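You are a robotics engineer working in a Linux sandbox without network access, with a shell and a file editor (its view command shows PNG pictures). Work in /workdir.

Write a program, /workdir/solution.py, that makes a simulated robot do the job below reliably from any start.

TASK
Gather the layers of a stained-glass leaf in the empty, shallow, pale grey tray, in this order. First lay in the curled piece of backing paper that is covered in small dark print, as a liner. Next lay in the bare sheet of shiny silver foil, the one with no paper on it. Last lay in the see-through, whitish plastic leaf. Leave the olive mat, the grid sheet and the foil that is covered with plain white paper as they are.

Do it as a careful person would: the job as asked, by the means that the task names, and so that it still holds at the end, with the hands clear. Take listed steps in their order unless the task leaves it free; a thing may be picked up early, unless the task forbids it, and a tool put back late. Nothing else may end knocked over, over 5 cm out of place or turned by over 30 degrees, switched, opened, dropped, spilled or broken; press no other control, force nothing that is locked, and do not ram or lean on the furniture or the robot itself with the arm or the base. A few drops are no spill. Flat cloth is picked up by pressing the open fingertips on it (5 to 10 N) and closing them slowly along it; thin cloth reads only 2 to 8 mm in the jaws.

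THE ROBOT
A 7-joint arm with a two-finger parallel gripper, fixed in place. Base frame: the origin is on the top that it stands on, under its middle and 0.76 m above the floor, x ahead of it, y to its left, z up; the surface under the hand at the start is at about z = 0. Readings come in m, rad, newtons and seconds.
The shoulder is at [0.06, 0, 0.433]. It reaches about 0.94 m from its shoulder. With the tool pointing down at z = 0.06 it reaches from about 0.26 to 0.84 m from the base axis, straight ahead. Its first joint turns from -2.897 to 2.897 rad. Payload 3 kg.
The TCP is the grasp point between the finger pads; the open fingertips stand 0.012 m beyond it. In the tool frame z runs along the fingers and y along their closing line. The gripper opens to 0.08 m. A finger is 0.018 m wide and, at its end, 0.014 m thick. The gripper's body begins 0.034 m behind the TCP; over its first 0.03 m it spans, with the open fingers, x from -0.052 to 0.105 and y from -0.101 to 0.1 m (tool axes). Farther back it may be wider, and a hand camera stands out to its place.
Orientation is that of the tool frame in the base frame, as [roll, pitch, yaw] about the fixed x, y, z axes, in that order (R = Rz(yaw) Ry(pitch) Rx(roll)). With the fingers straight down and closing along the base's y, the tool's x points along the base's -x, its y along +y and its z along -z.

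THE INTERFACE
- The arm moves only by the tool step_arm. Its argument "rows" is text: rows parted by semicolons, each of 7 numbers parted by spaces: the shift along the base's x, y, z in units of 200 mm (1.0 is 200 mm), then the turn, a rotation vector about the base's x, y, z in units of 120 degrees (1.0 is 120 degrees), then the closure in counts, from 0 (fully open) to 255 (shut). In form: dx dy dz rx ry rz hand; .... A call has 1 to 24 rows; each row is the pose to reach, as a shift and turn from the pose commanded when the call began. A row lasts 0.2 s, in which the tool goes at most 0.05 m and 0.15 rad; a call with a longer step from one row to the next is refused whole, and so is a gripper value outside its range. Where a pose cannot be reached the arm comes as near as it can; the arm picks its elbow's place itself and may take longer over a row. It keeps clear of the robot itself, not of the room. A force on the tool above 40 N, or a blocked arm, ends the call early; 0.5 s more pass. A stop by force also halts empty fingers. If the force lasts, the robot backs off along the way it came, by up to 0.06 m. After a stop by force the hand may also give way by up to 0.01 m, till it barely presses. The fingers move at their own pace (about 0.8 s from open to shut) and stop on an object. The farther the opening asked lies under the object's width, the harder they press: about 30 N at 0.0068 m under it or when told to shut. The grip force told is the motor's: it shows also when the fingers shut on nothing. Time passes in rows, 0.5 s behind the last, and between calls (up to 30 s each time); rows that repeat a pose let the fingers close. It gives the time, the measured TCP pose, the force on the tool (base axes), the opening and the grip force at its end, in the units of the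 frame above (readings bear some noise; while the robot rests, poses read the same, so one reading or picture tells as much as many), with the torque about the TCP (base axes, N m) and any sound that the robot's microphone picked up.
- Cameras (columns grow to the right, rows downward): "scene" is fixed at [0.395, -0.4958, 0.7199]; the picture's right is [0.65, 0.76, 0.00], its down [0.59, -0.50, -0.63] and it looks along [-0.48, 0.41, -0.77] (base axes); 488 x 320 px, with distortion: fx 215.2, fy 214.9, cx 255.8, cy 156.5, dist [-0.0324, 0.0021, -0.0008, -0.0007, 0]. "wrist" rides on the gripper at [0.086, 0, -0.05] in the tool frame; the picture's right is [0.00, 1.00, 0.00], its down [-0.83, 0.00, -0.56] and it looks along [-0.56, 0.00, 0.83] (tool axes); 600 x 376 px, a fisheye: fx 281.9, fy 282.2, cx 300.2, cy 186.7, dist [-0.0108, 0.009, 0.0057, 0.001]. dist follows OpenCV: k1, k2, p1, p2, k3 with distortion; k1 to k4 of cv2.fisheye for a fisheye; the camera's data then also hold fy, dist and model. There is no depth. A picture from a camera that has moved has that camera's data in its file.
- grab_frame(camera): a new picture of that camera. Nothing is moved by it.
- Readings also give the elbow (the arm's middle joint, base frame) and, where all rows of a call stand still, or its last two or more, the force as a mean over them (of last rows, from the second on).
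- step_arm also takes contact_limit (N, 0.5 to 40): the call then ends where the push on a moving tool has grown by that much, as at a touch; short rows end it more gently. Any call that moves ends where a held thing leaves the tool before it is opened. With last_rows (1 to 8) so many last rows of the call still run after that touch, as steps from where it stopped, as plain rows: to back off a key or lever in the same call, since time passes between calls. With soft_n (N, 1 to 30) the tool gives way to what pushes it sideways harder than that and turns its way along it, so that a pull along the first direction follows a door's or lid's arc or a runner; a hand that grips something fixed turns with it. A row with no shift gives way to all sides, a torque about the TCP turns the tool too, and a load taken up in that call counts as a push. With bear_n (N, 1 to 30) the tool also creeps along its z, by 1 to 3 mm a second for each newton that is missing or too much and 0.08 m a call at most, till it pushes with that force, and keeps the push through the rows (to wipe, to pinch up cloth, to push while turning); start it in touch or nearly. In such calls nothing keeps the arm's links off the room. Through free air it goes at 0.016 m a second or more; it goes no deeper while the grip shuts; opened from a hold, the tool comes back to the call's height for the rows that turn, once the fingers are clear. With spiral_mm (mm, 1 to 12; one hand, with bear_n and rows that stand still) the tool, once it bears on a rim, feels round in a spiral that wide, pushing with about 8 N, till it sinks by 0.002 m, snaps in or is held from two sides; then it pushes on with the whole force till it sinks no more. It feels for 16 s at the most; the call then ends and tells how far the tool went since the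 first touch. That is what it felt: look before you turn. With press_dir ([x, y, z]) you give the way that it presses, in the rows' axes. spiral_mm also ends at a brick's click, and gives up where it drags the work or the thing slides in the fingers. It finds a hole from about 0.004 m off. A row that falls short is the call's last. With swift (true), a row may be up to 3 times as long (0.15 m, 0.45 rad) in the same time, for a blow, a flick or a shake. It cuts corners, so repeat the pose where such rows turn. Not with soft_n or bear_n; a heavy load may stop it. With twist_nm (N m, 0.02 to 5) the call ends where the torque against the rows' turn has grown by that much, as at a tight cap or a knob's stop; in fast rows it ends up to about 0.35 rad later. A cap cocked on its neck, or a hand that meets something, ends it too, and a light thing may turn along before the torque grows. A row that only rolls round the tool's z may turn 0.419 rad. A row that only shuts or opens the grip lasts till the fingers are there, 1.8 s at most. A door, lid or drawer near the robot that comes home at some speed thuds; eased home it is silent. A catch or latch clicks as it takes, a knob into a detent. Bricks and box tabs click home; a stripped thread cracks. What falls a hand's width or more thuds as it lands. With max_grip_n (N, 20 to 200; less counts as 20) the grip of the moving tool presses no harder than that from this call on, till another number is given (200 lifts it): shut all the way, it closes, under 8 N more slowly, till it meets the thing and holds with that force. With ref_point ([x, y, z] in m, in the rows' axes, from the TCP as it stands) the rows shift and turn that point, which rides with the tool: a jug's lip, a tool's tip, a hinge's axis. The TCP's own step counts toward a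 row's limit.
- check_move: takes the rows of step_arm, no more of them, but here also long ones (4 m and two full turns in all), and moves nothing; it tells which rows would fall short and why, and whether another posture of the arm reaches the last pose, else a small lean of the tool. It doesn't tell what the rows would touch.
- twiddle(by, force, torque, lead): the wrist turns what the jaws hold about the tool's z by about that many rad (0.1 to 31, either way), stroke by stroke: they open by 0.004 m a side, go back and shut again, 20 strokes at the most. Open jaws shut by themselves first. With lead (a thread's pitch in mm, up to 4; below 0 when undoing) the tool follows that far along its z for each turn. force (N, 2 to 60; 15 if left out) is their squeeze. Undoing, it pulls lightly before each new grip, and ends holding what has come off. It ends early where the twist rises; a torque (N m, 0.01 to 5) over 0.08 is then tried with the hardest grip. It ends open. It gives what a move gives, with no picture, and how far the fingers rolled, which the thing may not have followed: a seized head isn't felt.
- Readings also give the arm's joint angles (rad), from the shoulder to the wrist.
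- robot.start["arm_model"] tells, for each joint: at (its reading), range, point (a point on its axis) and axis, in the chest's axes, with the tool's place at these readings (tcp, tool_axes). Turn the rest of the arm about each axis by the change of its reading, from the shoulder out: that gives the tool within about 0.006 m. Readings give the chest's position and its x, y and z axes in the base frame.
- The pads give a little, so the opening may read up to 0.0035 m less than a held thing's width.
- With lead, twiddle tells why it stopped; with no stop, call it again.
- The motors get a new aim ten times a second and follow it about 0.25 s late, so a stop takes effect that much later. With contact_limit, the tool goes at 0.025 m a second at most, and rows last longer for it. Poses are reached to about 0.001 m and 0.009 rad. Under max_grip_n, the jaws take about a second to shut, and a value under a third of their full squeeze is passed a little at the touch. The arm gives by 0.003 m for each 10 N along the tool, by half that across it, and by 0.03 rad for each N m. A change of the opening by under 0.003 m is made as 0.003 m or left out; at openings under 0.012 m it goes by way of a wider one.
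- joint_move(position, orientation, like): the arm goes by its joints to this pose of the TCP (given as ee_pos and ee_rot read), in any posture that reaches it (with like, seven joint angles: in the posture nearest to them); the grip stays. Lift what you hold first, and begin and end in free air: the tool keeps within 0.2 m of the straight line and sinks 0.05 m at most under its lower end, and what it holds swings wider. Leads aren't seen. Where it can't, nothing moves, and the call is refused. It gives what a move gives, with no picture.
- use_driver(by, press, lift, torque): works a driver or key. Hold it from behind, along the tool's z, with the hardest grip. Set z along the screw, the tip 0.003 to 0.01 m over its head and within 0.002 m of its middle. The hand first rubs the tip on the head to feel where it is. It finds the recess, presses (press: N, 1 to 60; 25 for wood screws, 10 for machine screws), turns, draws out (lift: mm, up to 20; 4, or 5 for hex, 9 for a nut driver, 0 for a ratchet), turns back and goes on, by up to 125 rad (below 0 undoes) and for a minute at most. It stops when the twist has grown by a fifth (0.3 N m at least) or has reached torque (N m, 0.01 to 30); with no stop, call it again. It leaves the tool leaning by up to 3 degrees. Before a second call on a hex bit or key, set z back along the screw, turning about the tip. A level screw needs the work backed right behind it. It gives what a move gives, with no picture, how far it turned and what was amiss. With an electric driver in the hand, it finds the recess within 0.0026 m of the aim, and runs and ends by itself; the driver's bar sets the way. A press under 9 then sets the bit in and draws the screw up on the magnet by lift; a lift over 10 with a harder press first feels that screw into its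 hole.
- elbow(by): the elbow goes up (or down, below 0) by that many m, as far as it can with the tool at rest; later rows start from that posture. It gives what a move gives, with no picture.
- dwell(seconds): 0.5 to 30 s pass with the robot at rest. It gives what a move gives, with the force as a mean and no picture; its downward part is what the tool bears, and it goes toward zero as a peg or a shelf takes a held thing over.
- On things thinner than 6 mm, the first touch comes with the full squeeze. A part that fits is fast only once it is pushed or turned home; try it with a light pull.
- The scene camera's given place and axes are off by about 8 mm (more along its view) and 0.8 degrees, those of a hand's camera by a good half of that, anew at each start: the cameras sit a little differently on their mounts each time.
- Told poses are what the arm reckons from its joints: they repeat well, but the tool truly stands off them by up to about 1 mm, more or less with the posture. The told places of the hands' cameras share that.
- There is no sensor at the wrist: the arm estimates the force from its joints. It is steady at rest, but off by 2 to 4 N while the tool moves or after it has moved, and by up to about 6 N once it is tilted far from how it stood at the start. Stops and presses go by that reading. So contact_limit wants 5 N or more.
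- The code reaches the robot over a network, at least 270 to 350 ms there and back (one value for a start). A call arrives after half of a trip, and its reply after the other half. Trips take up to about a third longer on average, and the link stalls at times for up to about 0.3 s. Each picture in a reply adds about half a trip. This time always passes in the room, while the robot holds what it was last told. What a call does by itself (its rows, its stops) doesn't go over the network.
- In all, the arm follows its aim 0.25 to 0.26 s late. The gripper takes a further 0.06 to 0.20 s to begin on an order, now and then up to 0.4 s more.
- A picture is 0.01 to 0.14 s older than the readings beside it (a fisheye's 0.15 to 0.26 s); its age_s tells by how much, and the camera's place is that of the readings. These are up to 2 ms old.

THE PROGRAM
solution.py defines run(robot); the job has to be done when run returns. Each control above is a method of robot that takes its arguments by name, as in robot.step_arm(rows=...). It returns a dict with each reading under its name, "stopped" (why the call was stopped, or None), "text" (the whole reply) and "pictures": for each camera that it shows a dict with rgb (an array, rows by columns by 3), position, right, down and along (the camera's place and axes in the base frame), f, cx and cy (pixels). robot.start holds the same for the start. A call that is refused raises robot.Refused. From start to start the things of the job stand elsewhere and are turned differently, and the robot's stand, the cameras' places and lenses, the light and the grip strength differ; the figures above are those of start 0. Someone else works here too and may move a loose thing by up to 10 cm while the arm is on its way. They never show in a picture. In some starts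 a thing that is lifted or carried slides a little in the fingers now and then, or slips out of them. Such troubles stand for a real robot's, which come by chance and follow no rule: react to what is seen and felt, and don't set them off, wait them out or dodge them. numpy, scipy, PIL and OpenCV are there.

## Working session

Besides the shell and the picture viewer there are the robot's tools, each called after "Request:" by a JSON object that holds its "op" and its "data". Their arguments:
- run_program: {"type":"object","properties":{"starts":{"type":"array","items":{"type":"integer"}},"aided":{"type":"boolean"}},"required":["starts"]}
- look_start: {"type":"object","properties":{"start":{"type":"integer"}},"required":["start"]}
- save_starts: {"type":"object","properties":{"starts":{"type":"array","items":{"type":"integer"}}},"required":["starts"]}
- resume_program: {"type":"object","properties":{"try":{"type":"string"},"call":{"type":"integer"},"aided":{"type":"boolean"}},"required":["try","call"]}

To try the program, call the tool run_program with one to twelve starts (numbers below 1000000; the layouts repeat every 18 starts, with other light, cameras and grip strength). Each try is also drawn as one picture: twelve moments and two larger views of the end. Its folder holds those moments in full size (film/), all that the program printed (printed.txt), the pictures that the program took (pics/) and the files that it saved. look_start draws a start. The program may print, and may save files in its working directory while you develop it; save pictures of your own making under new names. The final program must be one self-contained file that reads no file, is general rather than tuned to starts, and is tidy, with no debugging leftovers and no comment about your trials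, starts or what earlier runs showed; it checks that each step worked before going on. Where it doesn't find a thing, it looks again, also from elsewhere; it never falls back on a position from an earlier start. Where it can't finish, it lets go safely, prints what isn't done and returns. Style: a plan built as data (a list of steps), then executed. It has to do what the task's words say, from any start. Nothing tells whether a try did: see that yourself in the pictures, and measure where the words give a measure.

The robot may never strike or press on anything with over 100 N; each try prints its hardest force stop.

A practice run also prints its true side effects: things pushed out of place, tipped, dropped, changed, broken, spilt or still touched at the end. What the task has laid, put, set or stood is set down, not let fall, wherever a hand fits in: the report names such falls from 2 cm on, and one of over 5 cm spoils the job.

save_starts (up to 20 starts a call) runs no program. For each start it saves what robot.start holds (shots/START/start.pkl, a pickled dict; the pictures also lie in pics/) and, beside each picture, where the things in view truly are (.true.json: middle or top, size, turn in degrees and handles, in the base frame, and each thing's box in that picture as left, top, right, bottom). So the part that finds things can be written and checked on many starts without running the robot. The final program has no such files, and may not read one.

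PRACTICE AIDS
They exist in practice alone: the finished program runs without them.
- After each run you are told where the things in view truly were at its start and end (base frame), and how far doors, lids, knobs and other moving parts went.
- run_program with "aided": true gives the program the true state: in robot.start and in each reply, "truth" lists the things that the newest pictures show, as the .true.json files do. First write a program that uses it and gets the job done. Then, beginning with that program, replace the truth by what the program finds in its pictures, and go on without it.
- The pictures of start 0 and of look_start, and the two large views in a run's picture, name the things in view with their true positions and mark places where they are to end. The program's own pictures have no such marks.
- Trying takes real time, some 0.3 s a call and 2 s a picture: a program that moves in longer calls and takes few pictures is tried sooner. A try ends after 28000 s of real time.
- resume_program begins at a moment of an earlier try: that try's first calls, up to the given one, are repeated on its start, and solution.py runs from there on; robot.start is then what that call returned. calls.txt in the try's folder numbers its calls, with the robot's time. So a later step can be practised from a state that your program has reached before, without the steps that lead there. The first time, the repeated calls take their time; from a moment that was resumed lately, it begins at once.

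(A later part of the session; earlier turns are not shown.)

Request:
{"op": "run_program", "data": {"starts": [0,3,5,6,7,8,9,10,2,15,4,14], "aided": true}}

```text
start 0: the program ran to its end; ended at 29 s after 20 calls; force stops 0; side effects: none; picture: runs/008_start0/film.png
truly, at the start (base frame, m): printed backing paper middle [0.298, 0.165, 0.004], its own corners [[0.289, 0.118, 0.01], [0.357, 0.119, 0.001], [0.356, 0.213, 0.0], [0.287, 0.212, 0.01]], 77% lying open; marker tray middle [0.209, 0.519, 0.011], turned 175.0 degrees; flat foil piece middle [0.58, 0.1, 0.0], its own corners [[0.514, 0.045, 0.0], [0.653, 0.055, 0.0], [0.646, 0.155, 0.0], [0.507, 0.145, 0.0]], 100% lying open; uncolored acetate leaf middle [0.135, 0.402, 0.0], its own corners [[0.101, 0.393, 0.0], [0.145, 0.367, 0.0], [0.164, 0.41, 0.0], [0.127, 0.436, 0.0]], 100% lying open; glue bottle middle [-0.05, 0.6, 0.088], turned 0.0 degrees; glue stick middle [-0.12, 0.61, 0.049], turned 0.0 degrees; pen pot middle [0.05, 0.585, 0.049], turned 0.0 degrees; pencil middle [-0.07, 0.4, 0.004], turned 80.0 degrees; tape dispenser middle [-0.27, 0.595, 0.036], turned 0.0 degrees; embossing folder cover middle [-0.3, 0.422, 0.049], turned to -0.0 degrees (shut 0.0, open 99.0); press bed middle [-0.3, 0.425, 0.04], slid to 0.0 (shut 0.0, open 0.23); eraser middle [-0.12, 0.285, 0.006], turned 15.0 degrees; embossing press middle [-0.415, 0.425, 0.059], turned 0.0 degrees; press crank middle [-0.415, 0.299, 0.103], turned to 0.0 degrees (shut 0.0, open 360.0)
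truly, at the end (base frame, m): printed backing paper middle [0.298, 0.165, 0.004], its own corners [[0.289, 0.118, 0.01], [0.357, 0.119, 0.001], [0.356, 0.213, 0.0], [0.287, 0.212, 0.01]], 77% lying open; marker tray middle [0.209, 0.52, 0.011], turned 174.0 degrees; flat foil piece middle [0.58, 0.1, 0.0], its own corners [[0.514, 0.045, 0.0], [0.653, 0.055, 0.0], [0.646, 0.155, 0.0], [0.507, 0.145, 0.0]], 100% lying open; uncolored acetate leaf middle [0.133, 0.404, 0.0], its own corners [[0.1, 0.397, 0.0], [0.142, 0.369, 0.0], [0.163, 0.411, 0.0], [0.126, 0.438, 0.0]], 100% lying open; bone folder middle [0.263, 0.39, 0.003], turned 8.0 degrees; pen pot middle [0.05, 0.585, 0.049], turned 0.0 degrees; pencil middle [-0.07, 0.4, 0.004], turned 80.0 degrees; grid paper sheet middle [0.198, 0.2, 0.0], its own corners [[-0.018, 0.06, 0.0], [0.414, 0.06, 0.0], [0.414, 0.34, 0.0], [-0.018, 0.34, 0.0]], 100% lying open; white backing paper middle [0.191, 0.195, 0.003], its own corners [[0.13, 0.134, 0.001], [0.221, 0.18, 0.018], [0.257, 0.255, 0.007], [0.11, 0.222, 0.001]], 95% lying open; crinkled foil piece middle [0.186, 0.184, 0.002], its own corners [[0.131, 0.123, 0.0], [0.243, 0.15, 0.004], [0.239, 0.244, 0.004], [0.115, 0.216, 0.001]], 100% lying open; silicone mat middle [0.233, 0.167, 0.001], its own corners [[0.184, 0.074, 0.001], [0.326, 0.118, 0.001], [0.283, 0.26, 0.001], [0.14, 0.216, 0.001]], 100% lying open; glue bottle middle [-0.05, 0.6, 0.088], turned 0.0 degrees; fine tip cap middle [0.397, 0.35, 0.008], turned 28.0 degrees; marker middle [0.384, 0.274, 0.008], turned 5.0 degrees; fine tip cap middle [0.419, 0.385, 0.007], turned 176.0 degrees; marker middle [0.413, 0.308, 0.008], turned 176.0 degrees
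truly, parts that move: embossing folder cover turns from 0 (shut) to 99 (open) degrees: -0 at the start, -0 to -0 on the way, -0 at the end; press bed slides from 0 (shut) to 230 (open) mm: 0 at the start, 0 to 0 on the way, 0 at the end; press crank turns from 0 (shut) to 360 (open) degrees: 0 at the start, 0 to 0 on the way, 0 at the end

start 3: the program ran to its end; ended at 29 s after 20 calls; force stops 0; side effects: none; picture: runs/008_start3/film.png
truly, at the start (base frame, m): printed backing paper middle [0.298, 0.165, 0.004], its own corners [[0.289, 0.118, 0.01], [0.357, 0.119, 0.001], [0.356, 0.213, 0.0], [0.287, 0.212, 0.01]], 77% lying open; marker tray middle [0.207, 0.527, 0.011], turned -175.0 degrees; flat foil piece middle [0.58, 0.1, 0.0], its own corners [[0.514, 0.045, 0.0], [0.653, 0.055, 0.0], [0.646, 0.155, 0.0], [0.507, 0.145, 0.0]], 100% lying open; uncolored acetate leaf middle [0.135, 0.402, 0.0], its own corners [[0.101, 0.393, 0.0], [0.145, 0.367, 0.0], [0.164, 0.41, 0.0], [0.127, 0.436, 0.0]], 100% lying open; pen pot middle [0.05, 0.585, 0.049], turned 0.0 degrees; glue bottle middle [-0.05, 0.6, 0.088], turned 0.0 degrees; bone folder middle [0.263, 0.39, 0.003], turned 8.0 degrees; lid middle [0.39, 0.59, 0.066], turned 0.0 degrees; bead jar middle [0.39, 0.59, 0.034], turned 0.0 degrees; alcohol spray bottle trigger middle [0.469, 0.59, 0.18], turned to -0.0 degrees (shut 0.0, open 20.0); glue stick middle [-0.12, 0.61, 0.049], turned 0.0 degrees; pencil middle [-0.07, 0.4, 0.004], turned 80.0 degrees; fine tip cap middle [0.419, 0.385, 0.007], turned 176.0 degrees; fine tip cap middle [0.397, 0.35, 0.008], turned 28.0 degrees; fine tip cap middle [0.437, 0.386, 0.007], turned 9.0 degrees; alcohol spray bottle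 middle [0.5, 0.59, 0.112], turned 0.0 degrees
truly, at the end (base frame, m): printed backing paper middle [0.298, 0.165, 0.004], its own corners [[0.289, 0.118, 0.01], [0.357, 0.119, 0.001], [0.356, 0.213, 0.0], [0.287, 0.212, 0.01]], 77% lying open; marker tray middle [0.205, 0.533, 0.011], turned -178.0 degrees; flat foil piece middle [0.58, 0.1, 0.0], its own corners [[0.514, 0.045, 0.0], [0.653, 0.055, 0.0], [0.646, 0.155, 0.0], [0.507, 0.145, 0.0]], 100% lying open; uncolored acetate leaf middle [0.136, 0.404, 0.0], its own corners [[0.103, 0.396, 0.0], [0.146, 0.369, 0.001], [0.166, 0.411, 0.0], [0.129, 0.438, 0.0]], 100% lying open; bone folder middle [0.263, 0.39, 0.003], turned 8.0 degrees; pen pot middle [0.05, 0.585, 0.049], turned 0.0 degrees; pencil middle [-0.07, 0.4, 0.004], turned 80.0 degrees; grid paper sheet middle [0.198, 0.2, 0.0], its own corners [[-0.018, 0.06, 0.0], [0.414, 0.06, 0.0], [0.414, 0.34, 0.0], [-0.018, 0.34, 0.0]], 100% lying open; white backing paper middle [0.191, 0.195, 0.003], its own corners [[0.13, 0.134, 0.001], [0.221, 0.18, 0.018], [0.257, 0.255, 0.007], [0.11, 0.222, 0.001]], 95% lying open; crinkled foil piece middle [0.186, 0.184, 0.002], its own corners [[0.131, 0.123, 0.0], [0.243, 0.15, 0.004], [0.239, 0.244, 0.004], [0.115, 0.216, 0.001]], 100% lying open; silicone mat middle [0.233, 0.167, 0.001], its own corners [[0.184, 0.074, 0.001], [0.326, 0.118, 0.001], [0.283, 0.26, 0.001], [0.14, 0.216, 0.001]], 100% lying open; glue bottle middle [-0.05, 0.6, 0.088], turned 0.0 degrees; fine tip cap middle [0.397, 0.35, 0.008], turned 28.0 degrees; marker middle [0.384, 0.274, 0.008], turned 5.0 degrees; fine tip cap middle [0.419, 0.385, 0.007], turned 176.0 degrees; marker middle [0.413, 0.308, 0.008], turned 176.0 degrees
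truly, parts that move: alcohol spray bottle trigger turns from 0 (shut) to 20 (open) degrees: -0 at the start, -0 to -0 on the way, -0 at the end

start 5: the program ran to its end; ended at 30 s after 21 calls; force stops 2, the hardest at 41 N; side effects: none; picture: runs/008_start5/film.png
truly, at the start (base frame, m): printed backing paper middle [0.298, 0.165, 0.004], its own corners [[0.289, 0.118, 0.01], [0.357, 0.119, 0.001], [0.356, 0.213, 0.0], [0.287, 0.212, 0.01]], 77% lying open; marker tray middle [0.219, 0.528, 0.011], turned 170.0 degrees; flat foil piece middle [0.58, 0.1, 0.0], its own corners [[0.514, 0.045, 0.0], [0.653, 0.055, 0.0], [0.646, 0.155, 0.0], [0.507, 0.145, 0.0]], 100% lying open; uncolored acetate leaf middle [0.135, 0.402, 0.0], its own corners [[0.101, 0.393, 0.0], [0.145, 0.367, 0.0], [0.164, 0.41, 0.0], [0.127, 0.436, 0.0]], 100% lying open; glue bottle middle [-0.05, 0.6, 0.088], turned 0.0 degrees; pen pot middle [0.05, 0.585, 0.049], turned 0.0 degrees; glue stick middle [-0.12, 0.61, 0.049], turned 0.0 degrees; pencil middle [-0.07, 0.4, 0.004], turned 80.0 degrees; bone folder middle [0.263, 0.39, 0.003], turned 8.0 degrees; tape dispenser middle [-0.27, 0.595, 0.036], turned 0.0 degrees; eraser middle [-0.12, 0.285, 0.006], turned 15.0 degrees; embossing folder cover middle [-0.3, 0.422, 0.049], turned to -0.0 degrees (shut 0.0, open 99.0); press bed middle [-0.3, 0.425, 0.04], slid to 0.0 (shut 0.0, open 0.23); lid middle [0.39, 0.59, 0.066], turned 0.0 degrees; bead jar middle [0.39, 0.59, 0.034], turned 0.0 degrees; thread spool middle [0.032, 0.602, 0.672], turned 10.0 degrees
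truly, at the end (base frame, m): printed backing paper middle [0.298, 0.165, 0.004], its own corners [[0.289, 0.118, 0.01], [0.357, 0.119, 0.001], [0.356, 0.213, 0.0], [0.287, 0.212, 0.01]], 77% lying open; marker tray middle [0.219, 0.528, 0.011], turned 170.0 degrees; flat foil piece middle [0.58, 0.1, 0.0], its own corners [[0.514, 0.045, 0.0], [0.653, 0.055, 0.0], [0.646, 0.155, 0.0], [0.507, 0.145, 0.0]], 100% lying open; uncolored acetate leaf middle [0.131, 0.402, 0.002], its own corners [[0.098, 0.393, 0.002], [0.141, 0.367, 0.001], [0.16, 0.41, 0.001], [0.123, 0.436, 0.003]], 100% lying open; bone folder middle [0.263, 0.39, 0.003], turned 8.0 degrees; pen pot middle [0.05, 0.585, 0.049], turned 0.0 degrees; pencil middle [-0.07, 0.4, 0.004], turned 80.0 degrees; grid paper sheet middle [0.198, 0.2, 0.0], its own corners [[-0.018, 0.06, 0.0], [0.414, 0.06, 0.0], [0.414, 0.34, 0.0], [-0.018, 0.34, 0.0]], 100% lying open; white backing paper middle [0.191, 0.195, 0.003], its own corners [[0.13, 0.134, 0.001], [0.221, 0.18, 0.018], [0.257, 0.255, 0.007], [0.11, 0.222, 0.001]], 95% lying open; crinkled foil piece middle [0.186, 0.184, 0.002], its own corners [[0.131, 0.123, 0.0], [0.243, 0.15, 0.004], [0.239, 0.244, 0.004], [0.115, 0.216, 0.001]], 100% lying open; silicone mat middle [0.233, 0.167, 0.001], its own corners [[0.184, 0.074, 0.001], [0.326, 0.118, 0.001], [0.283, 0.26, 0.001], [0.14, 0.216, 0.001]], 100% lying open; glue bottle middle [-0.05, 0.6, 0.088], turned 0.0 degrees; fine tip cap middle [0.397, 0.35, 0.008], turned 28.0 degrees; marker middle [0.384, 0.274, 0.008], turned 5.0 degrees; fine tip cap middle [0.419, 0.385, 0.007], turned 176.0 degrees; marker middle [0.413, 0.308, 0.008], turned 176.0 degrees
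truly, parts that move: embossing folder cover turns from 0 (shut) to 99 (open) degrees: -0 at the start, -0 to -0 on the way, -0 at the end; press bed slides from 0 (shut) to 230 (open) mm: 0 at the start, 0 to 0 on the way, 0 at the end

start 6: the program ran to its end; ended at 31 s after 20 calls; force stops 0; side effects: none; picture: runs/008_start6/film.png
truly, at the start (base frame, m): printed backing paper middle [0.298, 0.165, 0.004], its own corners [[0.289, 0.118, 0.01], [0.357, 0.119, 0.001], [0.356, 0.213, 0.0], [0.287, 0.212, 0.01]], 77% lying open; marker tray middle [0.232, 0.519, 0.011], turned 9.0 degrees; flat foil piece middle [0.58, 0.1, 0.0], its own corners [[0.514, 0.045, 0.0], [0.653, 0.055, 0.0], [0.646, 0.155, 0.0], [0.507, 0.145, 0.0]], 100% lying open; uncolored acetate leaf middle [0.135, 0.402, 0.0], its own corners [[0.101, 0.393, 0.0], [0.145, 0.367, 0.0], [0.164, 0.41, 0.0], [0.127, 0.436, 0.0]], 100% lying open; marker middle [0.384, 0.274, 0.008], turned 5.0 degrees; fine tip cap middle [0.397, 0.35, 0.008], turned 28.0 degrees; bone folder middle [0.263, 0.39, 0.003], turned 8.0 degrees; marker middle [0.413, 0.308, 0.008], turned 176.0 degrees; brush tip cap middle [0.377, 0.229, 0.008], turned -23.0 degrees; brush tip cap middle [0.41, 0.263, 0.008], turned 176.0 degrees; fine tip cap middle [0.419, 0.385, 0.007], turned 176.0 degrees; marker middle [0.449, 0.31, 0.007], turned 9.0 degrees; fine tip cap middle [0.437, 0.386, 0.007], turned 9.0 degrees; brush tip cap middle [0.457, 0.265, 0.007], turned 9.0 degrees; fine tip cap middle [0.47, 0.338, 0.007], turned -176.0 degrees; marker middle [0.475, 0.261, 0.007], turned -176.0 degrees
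truly, at the end (base frame, m): printed backing paper middle [0.298, 0.165, 0.004], its own corners [[0.289, 0.118, 0.01], [0.357, 0.119, 0.001], [0.356, 0.213, 0.0], [0.287, 0.212, 0.01]], 77% lying open; marker tray middle [0.232, 0.519, 0.011], turned 9.0 degrees; flat foil piece middle [0.58, 0.1, 0.0], its own corners [[0.514, 0.045, 0.0], [0.653, 0.055, 0.0], [0.646, 0.155, 0.0], [0.507, 0.145, 0.0]], 100% lying open; uncolored acetate leaf middle [0.135, 0.402, 0.0], its own corners [[0.102, 0.394, 0.0], [0.145, 0.368, 0.0], [0.164, 0.411, 0.0], [0.127, 0.436, 0.0]], 100% lying open; bone folder middle [0.263, 0.39, 0.003], turned 8.0 degrees; pen pot middle [0.05, 0.585, 0.049], turned 0.0 degrees; pencil middle [-0.07, 0.4, 0.004], turned 80.0 degrees; grid paper sheet middle [0.198, 0.2, 0.0], its own corners [[-0.018, 0.06, 0.0], [0.414, 0.06, 0.0], [0.414, 0.34, 0.0], [-0.018, 0.34, 0.0]], 100% lying open; white backing paper middle [0.191, 0.195, 0.003], its own corners [[0.13, 0.134, 0.001], [0.221, 0.18, 0.018], [0.257, 0.255, 0.007], [0.11, 0.222, 0.001]], 95% lying open; crinkled foil piece middle [0.186, 0.184, 0.002], its own corners [[0.131, 0.123, 0.0], [0.243, 0.15, 0.004], [0.239, 0.244, 0.004], [0.115, 0.216, 0.001]], 100% lying open; silicone mat middle [0.233, 0.167, 0.001], its own corners [[0.184, 0.074, 0.001], [0.326, 0.118, 0.001], [0.283, 0.26, 0.001], [0.14, 0.216, 0.001]], 100% lying open; glue bottle middle [-0.05, 0.6, 0.088], turned 0.0 degrees; fine tip cap middle [0.397, 0.35, 0.008], turned 28.0 degrees; marker middle [0.384, 0.274, 0.008], turned 5.0 degrees; eraser middle [-0.12, 0.285, 0.006], turned 15.0 degrees; fine tip cap middle [0.419, 0.385, 0.007], turned 176.0 degrees

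start 7: the program ran to its end; ended at 34 s after 23 calls; force stops 0; side effects: none; picture: runs/008_start7/film.png
truly, at the start (base frame, m): printed backing paper middle [0.298, 0.165, 0.004], its own corners [[0.289, 0.118, 0.01], [0.357, 0.119, 0.001], [0.356, 0.213, 0.0], [0.287, 0.212, 0.01]], 77% lying open; marker tray middle [0.205, 0.537, 0.011], turned 1.0 degrees; flat foil piece middle [0.58, 0.1, 0.0], its own corners [[0.514, 0.045, 0.0], [0.653, 0.055, 0.0], [0.646, 0.155, 0.0], [0.507, 0.145, 0.0]], 100% lying open; uncolored acetate leaf middle [0.135, 0.402, 0.0], its own corners [[0.101, 0.393, 0.0], [0.145, 0.367, 0.0], [0.164, 0.41, 0.0], [0.127, 0.436, 0.0]], 100% lying open; marker middle [0.384, 0.274, 0.008], turned 5.0 degrees; brush tip cap middle [0.41, 0.263, 0.008], turned 176.0 degrees; marker middle [0.413, 0.308, 0.008], turned 176.0 degrees; fine tip cap middle [0.397, 0.35, 0.008], turned 28.0 degrees; brush tip cap middle [0.377, 0.229, 0.008], turned -23.0 degrees; marker middle [0.449, 0.31, 0.007], turned 9.0 degrees; brush tip cap middle [0.457, 0.265, 0.007], turned 9.0 degrees; marker middle [0.475, 0.261, 0.007], turned -176.0 degrees; fine tip cap middle [0.47, 0.338, 0.007], turned -176.0 degrees; fine tip cap middle [0.419, 0.385, 0.007], turned 176.0 degrees; fine tip cap middle [0.437, 0.386, 0.007], turned 9.0 degrees; brush tip cap middle [0.478, 0.216, 0.007], turned -176.0 degrees
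truly, at the end (base frame, m): printed backing paper middle [0.298, 0.165, 0.004], its own corners [[0.289, 0.118, 0.01], [0.357, 0.119, 0.001], [0.356, 0.213, 0.0], [0.287, 0.212, 0.01]], 77% lying open; marker tray middle [0.205, 0.537, 0.011], turned 1.0 degrees; flat foil piece middle [0.58, 0.1, 0.0], its own corners [[0.514, 0.045, 0.0], [0.653, 0.055, 0.0], [0.646, 0.155, 0.0], [0.507, 0.145, 0.0]], 100% lying open; uncolored acetate leaf middle [0.134, 0.403, 0.0], its own corners [[0.1, 0.395, 0.0], [0.143, 0.369, 0.0], [0.163, 0.411, 0.0], [0.125, 0.437, 0.0]], 100% lying open; bone folder middle [0.263, 0.39, 0.003], turned 8.0 degrees; pen pot middle [0.05, 0.585, 0.049], turned 0.0 degrees; pencil middle [-0.07, 0.4, 0.004], turned 80.0 degrees; grid paper sheet middle [0.198, 0.2, 0.0], its own corners [[-0.018, 0.06, 0.0], [0.414, 0.06, 0.0], [0.414, 0.34, 0.0], [-0.018, 0.34, 0.0]], 100% lying open; white backing paper middle [0.191, 0.195, 0.003], its own corners [[0.13, 0.134, 0.001], [0.221, 0.18, 0.018], [0.257, 0.255, 0.007], [0.11, 0.222, 0.001]], 95% lying open; crinkled foil piece middle [0.186, 0.184, 0.002], its own corners [[0.131, 0.123, 0.0], [0.243, 0.15, 0.004], [0.239, 0.244, 0.004], [0.115, 0.216, 0.001]], 100% lying open; silicone mat middle [0.233, 0.167, 0.001], its own corners [[0.184, 0.074, 0.001], [0.326, 0.118, 0.001], [0.283, 0.26, 0.001], [0.14, 0.216, 0.001]], 100% lying open; glue bottle middle [-0.05, 0.6, 0.088], turned 0.0 degrees; fine tip cap middle [0.397, 0.35, 0.008], turned 28.0 degrees; marker middle [0.384, 0.274, 0.008], turned 5.0 degrees; fine tip cap middle [0.419, 0.385, 0.007], turned 176.0 degrees; marker middle [0.413, 0.308, 0.008], turned 176.0 degrees

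start 8: the program ran to its end; ended at 35 s after 25 calls; force stops 0; side effects: none; picture: runs/008_start8/film.png
truly, at the start (base frame, m): printed backing paper middle [0.298, 0.165, 0.004], its own corners [[0.289, 0.118, 0.01], [0.357, 0.119, 0.001], [0.356, 0.213, 0.0], [0.287, 0.212, 0.01]], 77% lying open; marker tray middle [0.204, 0.536, 0.011], turned 96.0 degrees; flat foil piece middle [0.58, 0.1, 0.0], its own corners [[0.514, 0.045, 0.0], [0.653, 0.055, 0.0], [0.646, 0.155, 0.0], [0.507, 0.145, 0.0]], 100% lying open; uncolored acetate leaf middle [0.135, 0.402, 0.0], its own corners [[0.101, 0.393, 0.0], [0.145, 0.367, 0.0], [0.164, 0.41, 0.0], [0.127, 0.436, 0.0]], 100% lying open; pen pot middle [0.05, 0.585, 0.049], turned 0.0 degrees; glue bottle middle [-0.05, 0.6, 0.088], turned 0.0 degrees; glue stick middle [-0.12, 0.61, 0.049], turned 0.0 degrees; bone folder middle [0.263, 0.39, 0.003], turned 8.0 degrees; lid middle [0.39, 0.59, 0.066], turned 0.0 degrees; pencil middle [-0.07, 0.4, 0.004], turned 80.0 degrees; alcohol spray bottle trigger middle [0.469, 0.59, 0.18], turned to -0.0 degrees (shut 0.0, open 20.0); bead jar middle [0.39, 0.59, 0.034], turned 0.0 degrees; thank-you card middle [0.28, 0.578, 0.65], its own corners [[0.209, 0.522, 0.65], [0.357, 0.529, 0.65], [0.351, 0.634, 0.65], [0.203, 0.627, 0.65]], 100% lying open; fine tip cap middle [0.397, 0.35, 0.008], turned 28.0 degrees; fine tip cap middle [0.419, 0.385, 0.007], turned 176.0 degrees; eraser middle [-0.12, 0.285, 0.006], turned 15.0 degrees
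truly, at the end (base frame, m): printed backing paper middle [0.298, 0.165, 0.004], its own corners [[0.289, 0.118, 0.01], [0.357, 0.119, 0.001], [0.356, 0.213, 0.0], [0.287, 0.212, 0.01]], 77% lying open; marker tray middle [0.202, 0.54, 0.011], turned 94.0 degrees; flat foil piece middle [0.58, 0.1, 0.0], its own corners [[0.514, 0.045, 0.0], [0.653, 0.055, 0.0], [0.646, 0.155, 0.0], [0.507, 0.145, 0.0]], 100% lying open; uncolored acetate leaf middle [0.133, 0.402, 0.0], its own corners [[0.099, 0.395, 0.0], [0.142, 0.367, 0.0], [0.163, 0.408, 0.0], [0.127, 0.436, 0.0]], 100% lying open; bone folder middle [0.263, 0.39, 0.003], turned 8.0 degrees; pen pot middle [0.05, 0.585, 0.049], turned 0.0 degrees; pencil middle [-0.07, 0.4, 0.004], turned 80.0 degrees; grid paper sheet middle [0.198, 0.2, 0.0], its own corners [[-0.018, 0.06, 0.0], [0.414, 0.06, 0.0], [0.414, 0.34, 0.0], [-0.018, 0.34, 0.0]], 100% lying open; white backing paper middle [0.191, 0.195, 0.003], its own corners [[0.13, 0.134, 0.001], [0.221, 0.18, 0.018], [0.257, 0.255, 0.007], [0.11, 0.222, 0.001]], 95% lying open; crinkled foil piece middle [0.186, 0.184, 0.002], its own corners [[0.131, 0.123, 0.0], [0.243, 0.15, 0.004], [0.239, 0.244, 0.004], [0.115, 0.216, 0.001]], 100% lying open; silicone mat middle [0.233, 0.167, 0.001], its own corners [[0.184, 0.074, 0.001], [0.326, 0.118, 0.001], [0.283, 0.26, 0.001], [0.14, 0.216, 0.001]], 100% lying open; glue bottle middle [-0.05, 0.6, 0.088], turned 0.0 degrees; fine tip cap middle [0.397, 0.35, 0.008], turned 28.0 degrees; marker middle [0.384, 0.274, 0.008], turned 5.0 degrees; fine tip cap middle [0.419, 0.385, 0.007], turned 176.0 degrees; marker middle [0.413, 0.308, 0.008], turned 176.0 degrees
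truly, parts that move: alcohol spray bottle trigger turns from 0 (shut) to 20 (open) degrees: -0 at the start, -0 to -0 on the way, -0 at the end

start 9: the program ran to its end; ended at 35 s after 25 calls; force stops 1, the hardest at 40 N; side effects: none; picture: runs/008_start9/film.png
truly, at the start (base frame, m): printed backing paper middle [0.298, 0.165, 0.004], its own corners [[0.289, 0.118, 0.01], [0.357, 0.119, 0.001], [0.356, 0.213, 0.0], [0.287, 0.212, 0.01]], 77% lying open; marker tray middle [0.237, 0.525, 0.011], turned 166.0 degrees; flat foil piece middle [0.58, 0.1, 0.0], its own corners [[0.514, 0.045, 0.0], [0.653, 0.055, 0.0], [0.646, 0.155, 0.0], [0.507, 0.145, 0.0]], 100% lying open; uncolored acetate leaf middle [0.135, 0.402, 0.0], its own corners [[0.101, 0.393, 0.0], [0.145, 0.367, 0.0], [0.164, 0.41, 0.0], [0.127, 0.436, 0.0]], 100% lying open; brush tip cap middle [0.41, 0.263, 0.008], turned 176.0 degrees; marker middle [0.384, 0.274, 0.008], turned 5.0 degrees; marker middle [0.413, 0.308, 0.008], turned 176.0 degrees; brush tip cap middle [0.377, 0.229, 0.008], turned -23.0 degrees; brush tip cap middle [0.457, 0.265, 0.007], turned 9.0 degrees; marker middle [0.449, 0.31, 0.007], turned 9.0 degrees; fine tip cap middle [0.397, 0.35, 0.008], turned 28.0 degrees; marker middle [0.475, 0.261, 0.007], turned -176.0 degrees; fine tip cap middle [0.47, 0.338, 0.007], turned -176.0 degrees; brush tip cap middle [0.478, 0.216, 0.007], turned -176.0 degrees; fine tip cap middle [0.419, 0.385, 0.007], turned 176.0 degrees; fine tip cap middle [0.437, 0.386, 0.007], turned 9.0 degrees
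truly, at the end (base frame, m): printed backing paper middle [0.298, 0.165, 0.004], its own corners [[0.289, 0.118, 0.01], [0.357, 0.119, 0.001], [0.356, 0.213, 0.0], [0.287, 0.212, 0.01]], 77% lying open; marker tray middle [0.237, 0.525, 0.011], turned 166.0 degrees; flat foil piece middle [0.58, 0.1, 0.0], its own corners [[0.514, 0.045, 0.0], [0.653, 0.055, 0.0], [0.646, 0.155, 0.0], [0.507, 0.145, 0.0]], 100% lying open; uncolored acetate leaf middle [0.134, 0.406, 0.0], its own corners [[0.1, 0.397, 0.0], [0.144, 0.371, 0.0], [0.163, 0.414, 0.0], [0.126, 0.439, 0.0]], 100% lying open; bone folder middle [0.263, 0.39, 0.003], turned 8.0 degrees; pen pot middle [0.05, 0.585, 0.049], turned 0.0 degrees; pencil middle [-0.07, 0.4, 0.004], turned 80.0 degrees; grid paper sheet middle [0.198, 0.2, 0.0], its own corners [[-0.018, 0.06, 0.0], [0.414, 0.06, 0.0], [0.414, 0.34, 0.0], [-0.018, 0.34, 0.0]], 100% lying open; white backing paper middle [0.191, 0.195, 0.003], its own corners [[0.13, 0.134, 0.001], [0.221, 0.18, 0.018], [0.257, 0.255, 0.007], [0.11, 0.222, 0.001]], 95% lying open; crinkled foil piece middle [0.186, 0.184, 0.002], its own corners [[0.131, 0.123, 0.0], [0.243, 0.15, 0.004], [0.239, 0.244, 0.004], [0.115, 0.216, 0.001]], 100% lying open; silicone mat middle [0.233, 0.167, 0.001], its own corners [[0.184, 0.074, 0.001], [0.326, 0.118, 0.001], [0.283, 0.26, 0.001], [0.14, 0.216, 0.001]], 100% lying open; glue bottle middle [-0.05, 0.6, 0.088], turned 0.0 degrees; fine tip cap middle [0.397, 0.35, 0.008], turned 28.0 degrees; marker middle [0.384, 0.274, 0.008], turned 5.0 degrees; eraser middle [-0.12, 0.285, 0.006], turned 15.0 degrees; fine tip cap middle [0.419, 0.385, 0.007], turned 176.0 degrees

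start 10: the program ran to its end; ended at 33 s after 22 calls; force stops 0; side effects: none; picture: runs/008_start10/film.png
truly, at the start (base frame, m): printed backing paper middle [0.298, 0.165, 0.004], its own corners [[0.289, 0.118, 0.01], [0.357, 0.119, 0.001], [0.356, 0.213, 0.0], [0.287, 0.212, 0.01]], 77% lying open; marker tray middle [0.243, 0.528, 0.011], turned -88.0 degrees; flat foil piece middle [0.58, 0.1, 0.0], its own corners [[0.514, 0.045, 0.0], [0.653, 0.055, 0.0], [0.646, 0.155, 0.0], [0.507, 0.145, 0.0]], 100% lying open; uncolored acetate leaf middle [0.135, 0.402, 0.0], its own corners [[0.101, 0.393, 0.0], [0.145, 0.367, 0.0], [0.164, 0.41, 0.0], [0.127, 0.436, 0.0]], 100% lying open; sponge middle [0.575, 0.435, 0.016]; fine tip cap middle [0.47, 0.338, 0.007], turned -176.0 degrees; card with a powdered leaf middle [0.585, 0.275, 0.0], its own corners [[0.635, 0.199, 0.0], [0.64, 0.347, 0.0], [0.535, 0.351, 0.0], [0.53, 0.203, 0.0]], 100% lying open; marker middle [0.449, 0.31, 0.007], turned 9.0 degrees; marker middle [0.475, 0.261, 0.007], turned -176.0 degrees; fine tip cap middle [0.437, 0.386, 0.007], turned 9.0 degrees; alcohol spray bottle trigger middle [0.469, 0.59, 0.18], turned to -0.0 degrees (shut 0.0, open 20.0); brush tip cap middle [0.457, 0.265, 0.007], turned 9.0 degrees; heat tool switch middle [0.758, 0.329, 0.047], turned to -12.0 degrees (shut -12.0, open 12.0); fine tip cap middle [0.419, 0.385, 0.007], turned 176.0 degrees; marker middle [0.413, 0.308, 0.008], turned 176.0 degrees; brush tip cap middle [0.478, 0.216, 0.007], turned -176.0 degrees
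truly, at the end (base frame, m): printed backing paper middle [0.298, 0.165, 0.004], its own corners [[0.289, 0.118, 0.01], [0.357, 0.119, 0.001], [0.356, 0.213, 0.0], [0.287, 0.212, 0.01]], 77% lying open; marker tray middle [0.243, 0.528, 0.011], turned -88.0 degrees; flat foil piece middle [0.58, 0.1, 0.0], its own corners [[0.514, 0.045, 0.0], [0.653, 0.055, 0.0], [0.646, 0.155, 0.0], [0.507, 0.145, 0.0]], 100% lying open; uncolored acetate leaf middle [0.132, 0.402, 0.0], its own corners [[0.098, 0.393, 0.0], [0.142, 0.368, 0.0], [0.161, 0.41, 0.0], [0.124, 0.436, 0.0]], 100% lying open; bone folder middle [0.263, 0.39, 0.003], turned 8.0 degrees; pen pot middle [0.05, 0.585, 0.049], turned 0.0 degrees; pencil middle [-0.07, 0.4, 0.004], turned 80.0 degrees; grid paper sheet middle [0.198, 0.2, 0.0], its own corners [[-0.018, 0.06, 0.0], [0.414, 0.06, 0.0], [0.414, 0.34, 0.0], [-0.018, 0.34, 0.0]], 100% lying open; white backing paper middle [0.191, 0.195, 0.003], its own corners [[0.13, 0.134, 0.001], [0.221, 0.18, 0.018], [0.257, 0.255, 0.007], [0.11, 0.222, 0.001]], 95% lying open; crinkled foil piece middle [0.186, 0.184, 0.002], its own corners [[0.131, 0.123, 0.0], [0.243, 0.15, 0.004], [0.239, 0.244, 0.004], [0.115, 0.216, 0.001]], 100% lying open; silicone mat middle [0.233, 0.167, 0.001], its own corners [[0.184, 0.074, 0.001], [0.326, 0.118, 0.001], [0.283, 0.26, 0.001], [0.14, 0.216, 0.001]], 100% lying open; glue bottle middle [-0.05, 0.6, 0.088], turned 0.0 degrees; fine tip cap middle [0.397, 0.35, 0.008], turned 28.0 degrees; marker middle [0.384, 0.274, 0.008], turned 5.0 degrees; eraser middle [-0.12, 0.285, 0.006], turned 15.0 degrees; fine tip cap middle [0.419, 0.385, 0.007], turned 176.0 degrees
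truly, parts that move: alcohol spray bottle trigger turns from 0 (shut) to 20 (open) degrees: -0 at the start, -0 to -0 on the way, -0 at the end; heat tool switch turns from -12 (shut) to 12 (open) degrees: -12 at the start, -12 to -12 on the way, -12 at the end

start 2: the program ran to its end; ended at 33 s after 23 calls; force stops 0; side effects: none; picture: runs/008_start2/film.png
truly, at the start (base frame, m): printed backing paper middle [0.298, 0.165, 0.004], its own corners [[0.289, 0.118, 0.01], [0.357, 0.119, 0.001], [0.356, 0.213, 0.0], [0.287, 0.212, 0.01]], 77% lying open; marker tray middle [0.224, 0.564, 0.011], turned -170.0 degrees; flat foil piece middle [0.58, 0.1, 0.0], its own corners [[0.514, 0.045, 0.0], [0.653, 0.055, 0.0], [0.646, 0.155, 0.0], [0.507, 0.145, 0.0]], 100% lying open; uncolored acetate leaf middle [0.135, 0.402, 0.0], its own corners [[0.101, 0.393, 0.0], [0.145, 0.367, 0.0], [0.164, 0.41, 0.0], [0.127, 0.436, 0.0]], 100% lying open; bone folder middle [0.263, 0.39, 0.003], turned 8.0 degrees; pen pot middle [0.05, 0.585, 0.049], turned 0.0 degrees; white backing paper middle [0.191, 0.195, 0.003], its own corners [[0.13, 0.134, 0.001], [0.221, 0.18, 0.018], [0.257, 0.255, 0.007], [0.11, 0.222, 0.001]], 95% lying open; grid paper sheet middle [0.198, 0.2, 0.0], its own corners [[-0.018, 0.06, 0.0], [0.414, 0.06, 0.0], [0.414, 0.34, 0.0], [-0.018, 0.34, 0.0]], 100% lying open; pencil middle [-0.07, 0.4, 0.004], turned 80.0 degrees; crinkled foil piece middle [0.186, 0.184, 0.002], its own corners [[0.131, 0.123, 0.0], [0.243, 0.15, 0.004], [0.239, 0.244, 0.004], [0.115, 0.216, 0.001]], 100% lying open; glue bottle middle [-0.05, 0.6, 0.088], turned 0.0 degrees; silicone mat middle [0.233, 0.167, 0.001], its own corners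 [[0.184, 0.074, 0.001], [0.326, 0.118, 0.001], [0.283, 0.26, 0.001], [0.14, 0.216, 0.001]], 100% lying open; fine tip cap middle [0.397, 0.35, 0.008], turned 28.0 degrees; marker middle [0.384, 0.274, 0.008], turned 5.0 degrees; lid middle [0.39, 0.59, 0.066], turned 0.0 degrees; eraser middle [-0.12, 0.285, 0.006], turned 15.0 degrees
truly, at the end (base frame, m): printed backing paper middle [0.298, 0.165, 0.004], its own corners [[0.289, 0.118, 0.01], [0.357, 0.119, 0.001], [0.356, 0.213, 0.0], [0.287, 0.212, 0.01]], 77% lying open; marker tray middle [0.224, 0.564, 0.011], turned -170.0 degrees; flat foil piece middle [0.58, 0.1, 0.0], its own corners [[0.514, 0.045, 0.0], [0.653, 0.055, 0.0], [0.646, 0.155, 0.0], [0.507, 0.145, 0.0]], 100% lying open; uncolored acetate leaf middle [0.135, 0.401, 0.0], its own corners [[0.102, 0.393, 0.0], [0.145, 0.367, 0.001], [0.165, 0.409, 0.0], [0.127, 0.435, 0.001]], 100% lying open; bone folder middle [0.263, 0.39, 0.003], turned 8.0 degrees; pen pot middle [0.05, 0.585, 0.049], turned 0.0 degrees; pencil middle [-0.07, 0.4, 0.004], turned 80.0 degrees; grid paper sheet middle [0.198, 0.2, 0.0], its own corners [[-0.018, 0.06, 0.0], [0.414, 0.06, 0.0], [0.414, 0.34, 0.0], [-0.018, 0.34, 0.0]], 100% lying open; white backing paper middle [0.191, 0.195, 0.003], its own corners [[0.13, 0.134, 0.001], [0.221, 0.18, 0.018], [0.257, 0.255, 0.007], [0.11, 0.222, 0.001]], 95% lying open; crinkled foil piece middle [0.186, 0.184, 0.002], its own corners [[0.131, 0.123, 0.0], [0.243, 0.15, 0.004], [0.239, 0.244, 0.004], [0.115, 0.216, 0.001]], 100% lying open; silicone mat middle [0.233, 0.167, 0.001], its own corners [[0.184, 0.074, 0.001], [0.326, 0.118, 0.001], [0.283, 0.26, 0.001], [0.14, 0.216, 0.001]], 100% lying open; glue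 bottle middle [-0.05, 0.6, 0.088], turned 0.0 degrees; fine tip cap middle [0.397, 0.35, 0.008], turned 28.0 degrees; marker middle [0.384, 0.274, 0.008], turned 5.0 degrees; fine tip cap middle [0.419, 0.385, 0.007], turned 176.0 degrees; marker middle [0.413, 0.308, 0.008], turned 176.0 degrees

start 15: the program ran to its end; ended at 32 s after 22 calls; force stops 0; side effects: none; picture: runs/008_start15/film.png
truly, at the start (base frame, m): printed backing paper middle [0.298, 0.165, 0.004], its own corners [[0.289, 0.118, 0.01], [0.357, 0.119, 0.001], [0.356, 0.213, 0.0], [0.287, 0.212, 0.01]], 77% lying open; marker tray middle [0.214, 0.562, 0.011], turned -85.0 degrees; flat foil piece middle [0.58, 0.1, 0.0], its own corners [[0.514, 0.045, 0.0], [0.653, 0.055, 0.0], [0.646, 0.155, 0.0], [0.507, 0.145, 0.0]], 100% lying open; uncolored acetate leaf middle [0.135, 0.402, 0.0], its own corners [[0.101, 0.393, 0.0], [0.145, 0.367, 0.0], [0.164, 0.41, 0.0], [0.127, 0.436, 0.0]], 100% lying open; glue bottle middle [-0.05, 0.6, 0.088], turned 0.0 degrees; pen pot middle [0.05, 0.585, 0.049], turned 0.0 degrees; pencil middle [-0.07, 0.4, 0.004], turned 80.0 degrees; glue stick middle [-0.12, 0.61, 0.049], turned 0.0 degrees; eraser middle [-0.12, 0.285, 0.006], turned 15.0 degrees; embossing folder cover middle [-0.3, 0.422, 0.049], turned to -0.0 degrees (shut 0.0, open 99.0); press bed middle [-0.3, 0.425, 0.04], slid to 0.0 (shut 0.0, open 0.23); bone folder middle [0.263, 0.39, 0.003], turned 8.0 degrees; tape dispenser middle [-0.27, 0.595, 0.036], turned 0.0 degrees; white backing paper middle [0.191, 0.195, 0.003], its own corners [[0.13, 0.134, 0.001], [0.221, 0.18, 0.018], [0.257, 0.255, 0.007], [0.11, 0.222, 0.001]], 95% lying open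; cream card middle [-0.105, 0.14, 0.0], its own corners [[-0.05, 0.068, 0.0], [-0.055, 0.216, 0.0], [-0.16, 0.212, 0.0], [-0.155, 0.064, 0.0]], 100% lying open; grid paper sheet middle [0.198, 0.2, 0.0], its own corners [[-0.018, 0.06, 0.0], [0.414, 0.06, 0.0], [0.414, 0.34, 0.0], [-0.018, 0.34, 0.0]], 100% lying open
truly, at the end (base frame, m): printed backing paper middle [0.298, 0.165, 0.004], its own corners [[0.289, 0.118, 0.01], [0.357, 0.119, 0.001], [0.356, 0.213, 0.0], [0.287, 0.212, 0.01]], 77% lying open; marker tray middle [0.214, 0.562, 0.011], turned -85.0 degrees; flat foil piece middle [0.58, 0.1, 0.0], its own corners [[0.514, 0.045, 0.0], [0.653, 0.055, 0.0], [0.646, 0.155, 0.0], [0.507, 0.145, 0.0]], 100% lying open; uncolored acetate leaf middle [0.131, 0.404, 0.001], its own corners [[0.098, 0.393, 0.0], [0.143, 0.37, 0.003], [0.159, 0.414, 0.0], [0.12, 0.437, 0.002]], 100% lying open; bone folder middle [0.263, 0.39, 0.003], turned 8.0 degrees; pen pot middle [0.05, 0.585, 0.049], turned 0.0 degrees; pencil middle [-0.07, 0.4, 0.004], turned 80.0 degrees; grid paper sheet middle [0.198, 0.2, 0.0], its own corners [[-0.018, 0.06, 0.0], [0.414, 0.06, 0.0], [0.414, 0.34, 0.0], [-0.018, 0.34, 0.0]], 100% lying open; white backing paper middle [0.191, 0.195, 0.003], its own corners [[0.13, 0.134, 0.001], [0.221, 0.18, 0.018], [0.257, 0.255, 0.007], [0.11, 0.222, 0.001]], 95% lying open; crinkled foil piece middle [0.186, 0.184, 0.002], its own corners [[0.131, 0.123, 0.0], [0.243, 0.15, 0.004], [0.239, 0.244, 0.004], [0.115, 0.216, 0.001]], 100% lying open; silicone mat middle [0.233, 0.167, 0.001], its own corners [[0.184, 0.074, 0.001], [0.326, 0.118, 0.001], [0.283, 0.26, 0.001], [0.14, 0.216, 0.001]], 100% lying open; glue bottle middle [-0.05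, 0.6, 0.088], turned 0.0 degrees; marker middle [0.384, 0.274, 0.008], turned 5.0 degrees; fine tip cap middle [0.419, 0.385, 0.007], turned 176.0 degrees; marker middle [0.413, 0.308, 0.008], turned 176.0 degrees; brush tip cap middle [0.377, 0.229, 0.008], turned -23.0 degrees
truly, parts that move: embossing folder cover turns from 0 (shut) to 99 (open) degrees: -0 at the start, -0 to -0 on the way, -0 at the end; press bed slides from 0 (shut) to 230 (open) mm: 0 at the start, 0 to 0 on the way, 0 at the end

start 4: the program ran to its end; ended at 32 s after 23 calls; force stops 0; side effects: none; picture: runs/008_start4/film.png
truly, at the start (base frame, m): printed backing paper middle [0.248, 0.165, 0.004], its own corners [[0.239, 0.118, 0.01], [0.307, 0.119, 0.001], [0.306, 0.213, 0.0], [0.237, 0.212, 0.01]], 77% lying open; marker tray middle [0.195, 0.565, 0.011], turned 175.0 degrees; flat foil piece middle [0.53, 0.1, 0.0], its own corners [[0.464, 0.045, 0.0], [0.603, 0.055, 0.0], [0.596, 0.155, 0.0], [0.457, 0.145, 0.0]], 100% lying open; uncolored acetate leaf middle [0.085, 0.402, 0.0], its own corners [[0.051, 0.393, 0.0], [0.095, 0.367, 0.0], [0.114, 0.41, 0.0], [0.077, 0.436, 0.0]], 100% lying open; fine tip cap middle [0.347, 0.35, 0.008], turned 28.0 degrees; marker middle [0.363, 0.308, 0.008], turned 176.0 degrees; fine tip cap middle [0.369, 0.385, 0.007], turned 176.0 degrees; alcohol spray bottle trigger middle [0.419, 0.59, 0.18], turned to -0.0 degrees (shut 0.0, open 20.0); marker middle [0.334, 0.274, 0.008], turned 5.0 degrees; fine tip cap middle [0.387, 0.386, 0.007], turned 9.0 degrees; marker middle [0.399, 0.31, 0.007], turned 9.0 degrees; fine tip cap middle [0.42, 0.338, 0.007], turned -176.0 degrees; brush tip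 cap middle [0.36, 0.263, 0.008], turned 176.0 degrees; brush tip cap middle [0.407, 0.265, 0.007], turned 9.0 degrees; marker middle [0.425, 0.261, 0.007], turned -176.0 degrees; brush tip cap middle [0.327, 0.229, 0.008], turned -23.0 degrees
truly, at the end (base frame, m): printed backing paper middle [0.248, 0.165, 0.004], its own corners [[0.239, 0.118, 0.01], [0.307, 0.119, 0.001], [0.306, 0.213, 0.0], [0.237, 0.212, 0.01]], 77% lying open; marker tray middle [0.195, 0.565, 0.011], turned 175.0 degrees; flat foil piece middle [0.53, 0.1, 0.0], its own corners [[0.464, 0.045, 0.0], [0.603, 0.055, 0.0], [0.596, 0.155, 0.0], [0.457, 0.145, 0.0]], 100% lying open; uncolored acetate leaf middle [0.085, 0.402, 0.0], its own corners [[0.051, 0.394, 0.0], [0.095, 0.368, 0.0], [0.114, 0.41, 0.0], [0.077, 0.436, 0.0]], 100% lying open; bone folder middle [0.213, 0.39, 0.003], turned 8.0 degrees; pen pot middle [0.0, 0.585, 0.049], turned 0.0 degrees; pencil middle [-0.12, 0.4, 0.004], turned 80.0 degrees; grid paper sheet middle [0.148, 0.2, 0.0], its own corners [[-0.068, 0.06, 0.0], [0.364, 0.06, 0.0], [0.364, 0.34, 0.0], [-0.068, 0.34, 0.0]], 100% lying open; white backing paper middle [0.141, 0.195, 0.003], its own corners [[0.08, 0.134, 0.001], [0.171, 0.18, 0.018], [0.207, 0.255, 0.007], [0.06, 0.222, 0.001]], 95% lying open; crinkled foil piece middle [0.136, 0.184, 0.002], its own corners [[0.081, 0.123, 0.0], [0.193, 0.15, 0.004], [0.189, 0.244, 0.004], [0.065, 0.216, 0.001]], 100% lying open; silicone mat middle [0.183, 0.167, 0.001], its own corners [[0.134, 0.074, 0.001], [0.276, 0.118, 0.001], [0.233, 0.26, 0.001], [0.09, 0.216, 0.001]], 100% lying open; glue bottle middle [-0.1, 0.6, 0.088], turned 0.0 degrees; fine tip cap middle [0.347, 0.35, 0.008], turned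 28.0 degrees; marker middle [0.334, 0.274, 0.008], turned 5.0 degrees; fine tip cap middle [0.369, 0.385, 0.007], turned 176.0 degrees; marker middle [0.363, 0.308, 0.008], turned 176.0 degrees
truly, parts that move: alcohol spray bottle trigger turns from 0 (shut) to 20 (open) degrees: -0 at the start, -0 to -0 on the way, -0 at the end

start 14: the program ran to its end; ended at 38 s after 25 calls; force stops 1, the hardest at 40 N; side effects: none; picture: runs/008_start14/film.png
truly, at the start (base frame, m): printed backing paper middle [0.298, 0.115, 0.004], its own corners [[0.289, 0.068, 0.01], [0.357, 0.069, 0.001], [0.356, 0.163, 0.0], [0.287, 0.162, 0.01]], 77% lying open; marker tray middle [0.237, 0.502, 0.011], turned -101.0 degrees; flat foil piece middle [0.58, 0.05, 0.0], its own corners [[0.514, -0.005, 0.0], [0.653, 0.005, 0.0], [0.646, 0.105, 0.0], [0.507, 0.095, 0.0]], 100% lying open; uncolored acetate leaf middle [0.135, 0.352, 0.0], its own corners [[0.101, 0.343, 0.0], [0.145, 0.317, 0.0], [0.164, 0.36, 0.0], [0.127, 0.386, 0.0]], 100% lying open; alcohol spray bottle trigger middle [0.469, 0.54, 0.18], turned to -0.0 degrees (shut 0.0, open 20.0); lid middle [0.39, 0.54, 0.066], turned 0.0 degrees; fine tip cap middle [0.419, 0.335, 0.007], turned 176.0 degrees; fine tip cap middle [0.397, 0.3, 0.008], turned 28.0 degrees; fine tip cap middle [0.437, 0.336, 0.007], turned 9.0 degrees; bone folder middle [0.263, 0.34, 0.003], turned 8.0 degrees; marker middle [0.413, 0.258, 0.008], turned 176.0 degrees; marker middle [0.384, 0.224, 0.008], turned 5.0 degrees; alcohol spray bottle middle [0.5, 0.54, 0.112], turned 0.0 degrees; marker middle [0.449, 0.26, 0.007], turned 9.0 degrees; bead jar middle [0.39, 0.54, 0.034], turned 0.0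 degrees; fine tip cap middle [0.47, 0.288, 0.007], turned -176.0 degrees
truly, at the end (base frame, m): printed backing paper middle [0.298, 0.115, 0.004], its own corners [[0.289, 0.068, 0.01], [0.357, 0.069, 0.001], [0.356, 0.163, 0.0], [0.287, 0.162, 0.01]], 77% lying open; marker tray middle [0.237, 0.502, 0.011], turned -101.0 degrees; flat foil piece middle [0.58, 0.05, 0.0], its own corners [[0.514, -0.005, 0.0], [0.653, 0.005, 0.0], [0.646, 0.105, 0.0], [0.507, 0.095, 0.0]], 100% lying open; uncolored acetate leaf middle [0.132, 0.348, 0.0], its own corners [[0.098, 0.34, 0.0], [0.141, 0.313, 0.0], [0.161, 0.355, 0.0], [0.124, 0.382, 0.0]], 100% lying open; bone folder middle [0.263, 0.34, 0.003], turned 8.0 degrees; pen pot middle [0.05, 0.535, 0.049], turned 0.0 degrees; pencil middle [-0.07, 0.35, 0.004], turned 80.0 degrees; grid paper sheet middle [0.198, 0.15, 0.0], its own corners [[-0.018, 0.01, 0.0], [0.414, 0.01, 0.0], [0.414, 0.29, 0.0], [-0.018, 0.29, 0.0]], 100% lying open; white backing paper middle [0.191, 0.145, 0.003], its own corners [[0.13, 0.084, 0.001], [0.221, 0.13, 0.018], [0.257, 0.205, 0.007], [0.11, 0.172, 0.001]], 95% lying open; crinkled foil piece middle [0.186, 0.134, 0.002], its own corners [[0.131, 0.073, 0.0], [0.243, 0.1, 0.004], [0.239, 0.194, 0.004], [0.115, 0.166, 0.001]], 100% lying open; silicone mat middle [0.233, 0.117, 0.001], its own corners [[0.184, 0.024, 0.001], [0.326, 0.068, 0.001], [0.283, 0.21, 0.001], [0.14, 0.166, 0.001]], 100% lying open; glue bottle middle [-0.05, 0.55, 0.088], turned 0.0 degrees; marker middle [0.384, 0.224, 0.008], turned 5.0 degrees; eraser middle [-0.12, 0.235, 0.006], turned 15.0 degrees; marker middle [0.413, 0.258, 0.008], turned 176.0 degrees; brush tip cap middle [0.377, 0.179, 0.008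], turned -23.0 degrees
truly, parts that move: alcohol spray bottle trigger turns from 0 (shut) to 20 (open) degrees: -0 at the start, -0 to -0 on the way, -0 at the end
```

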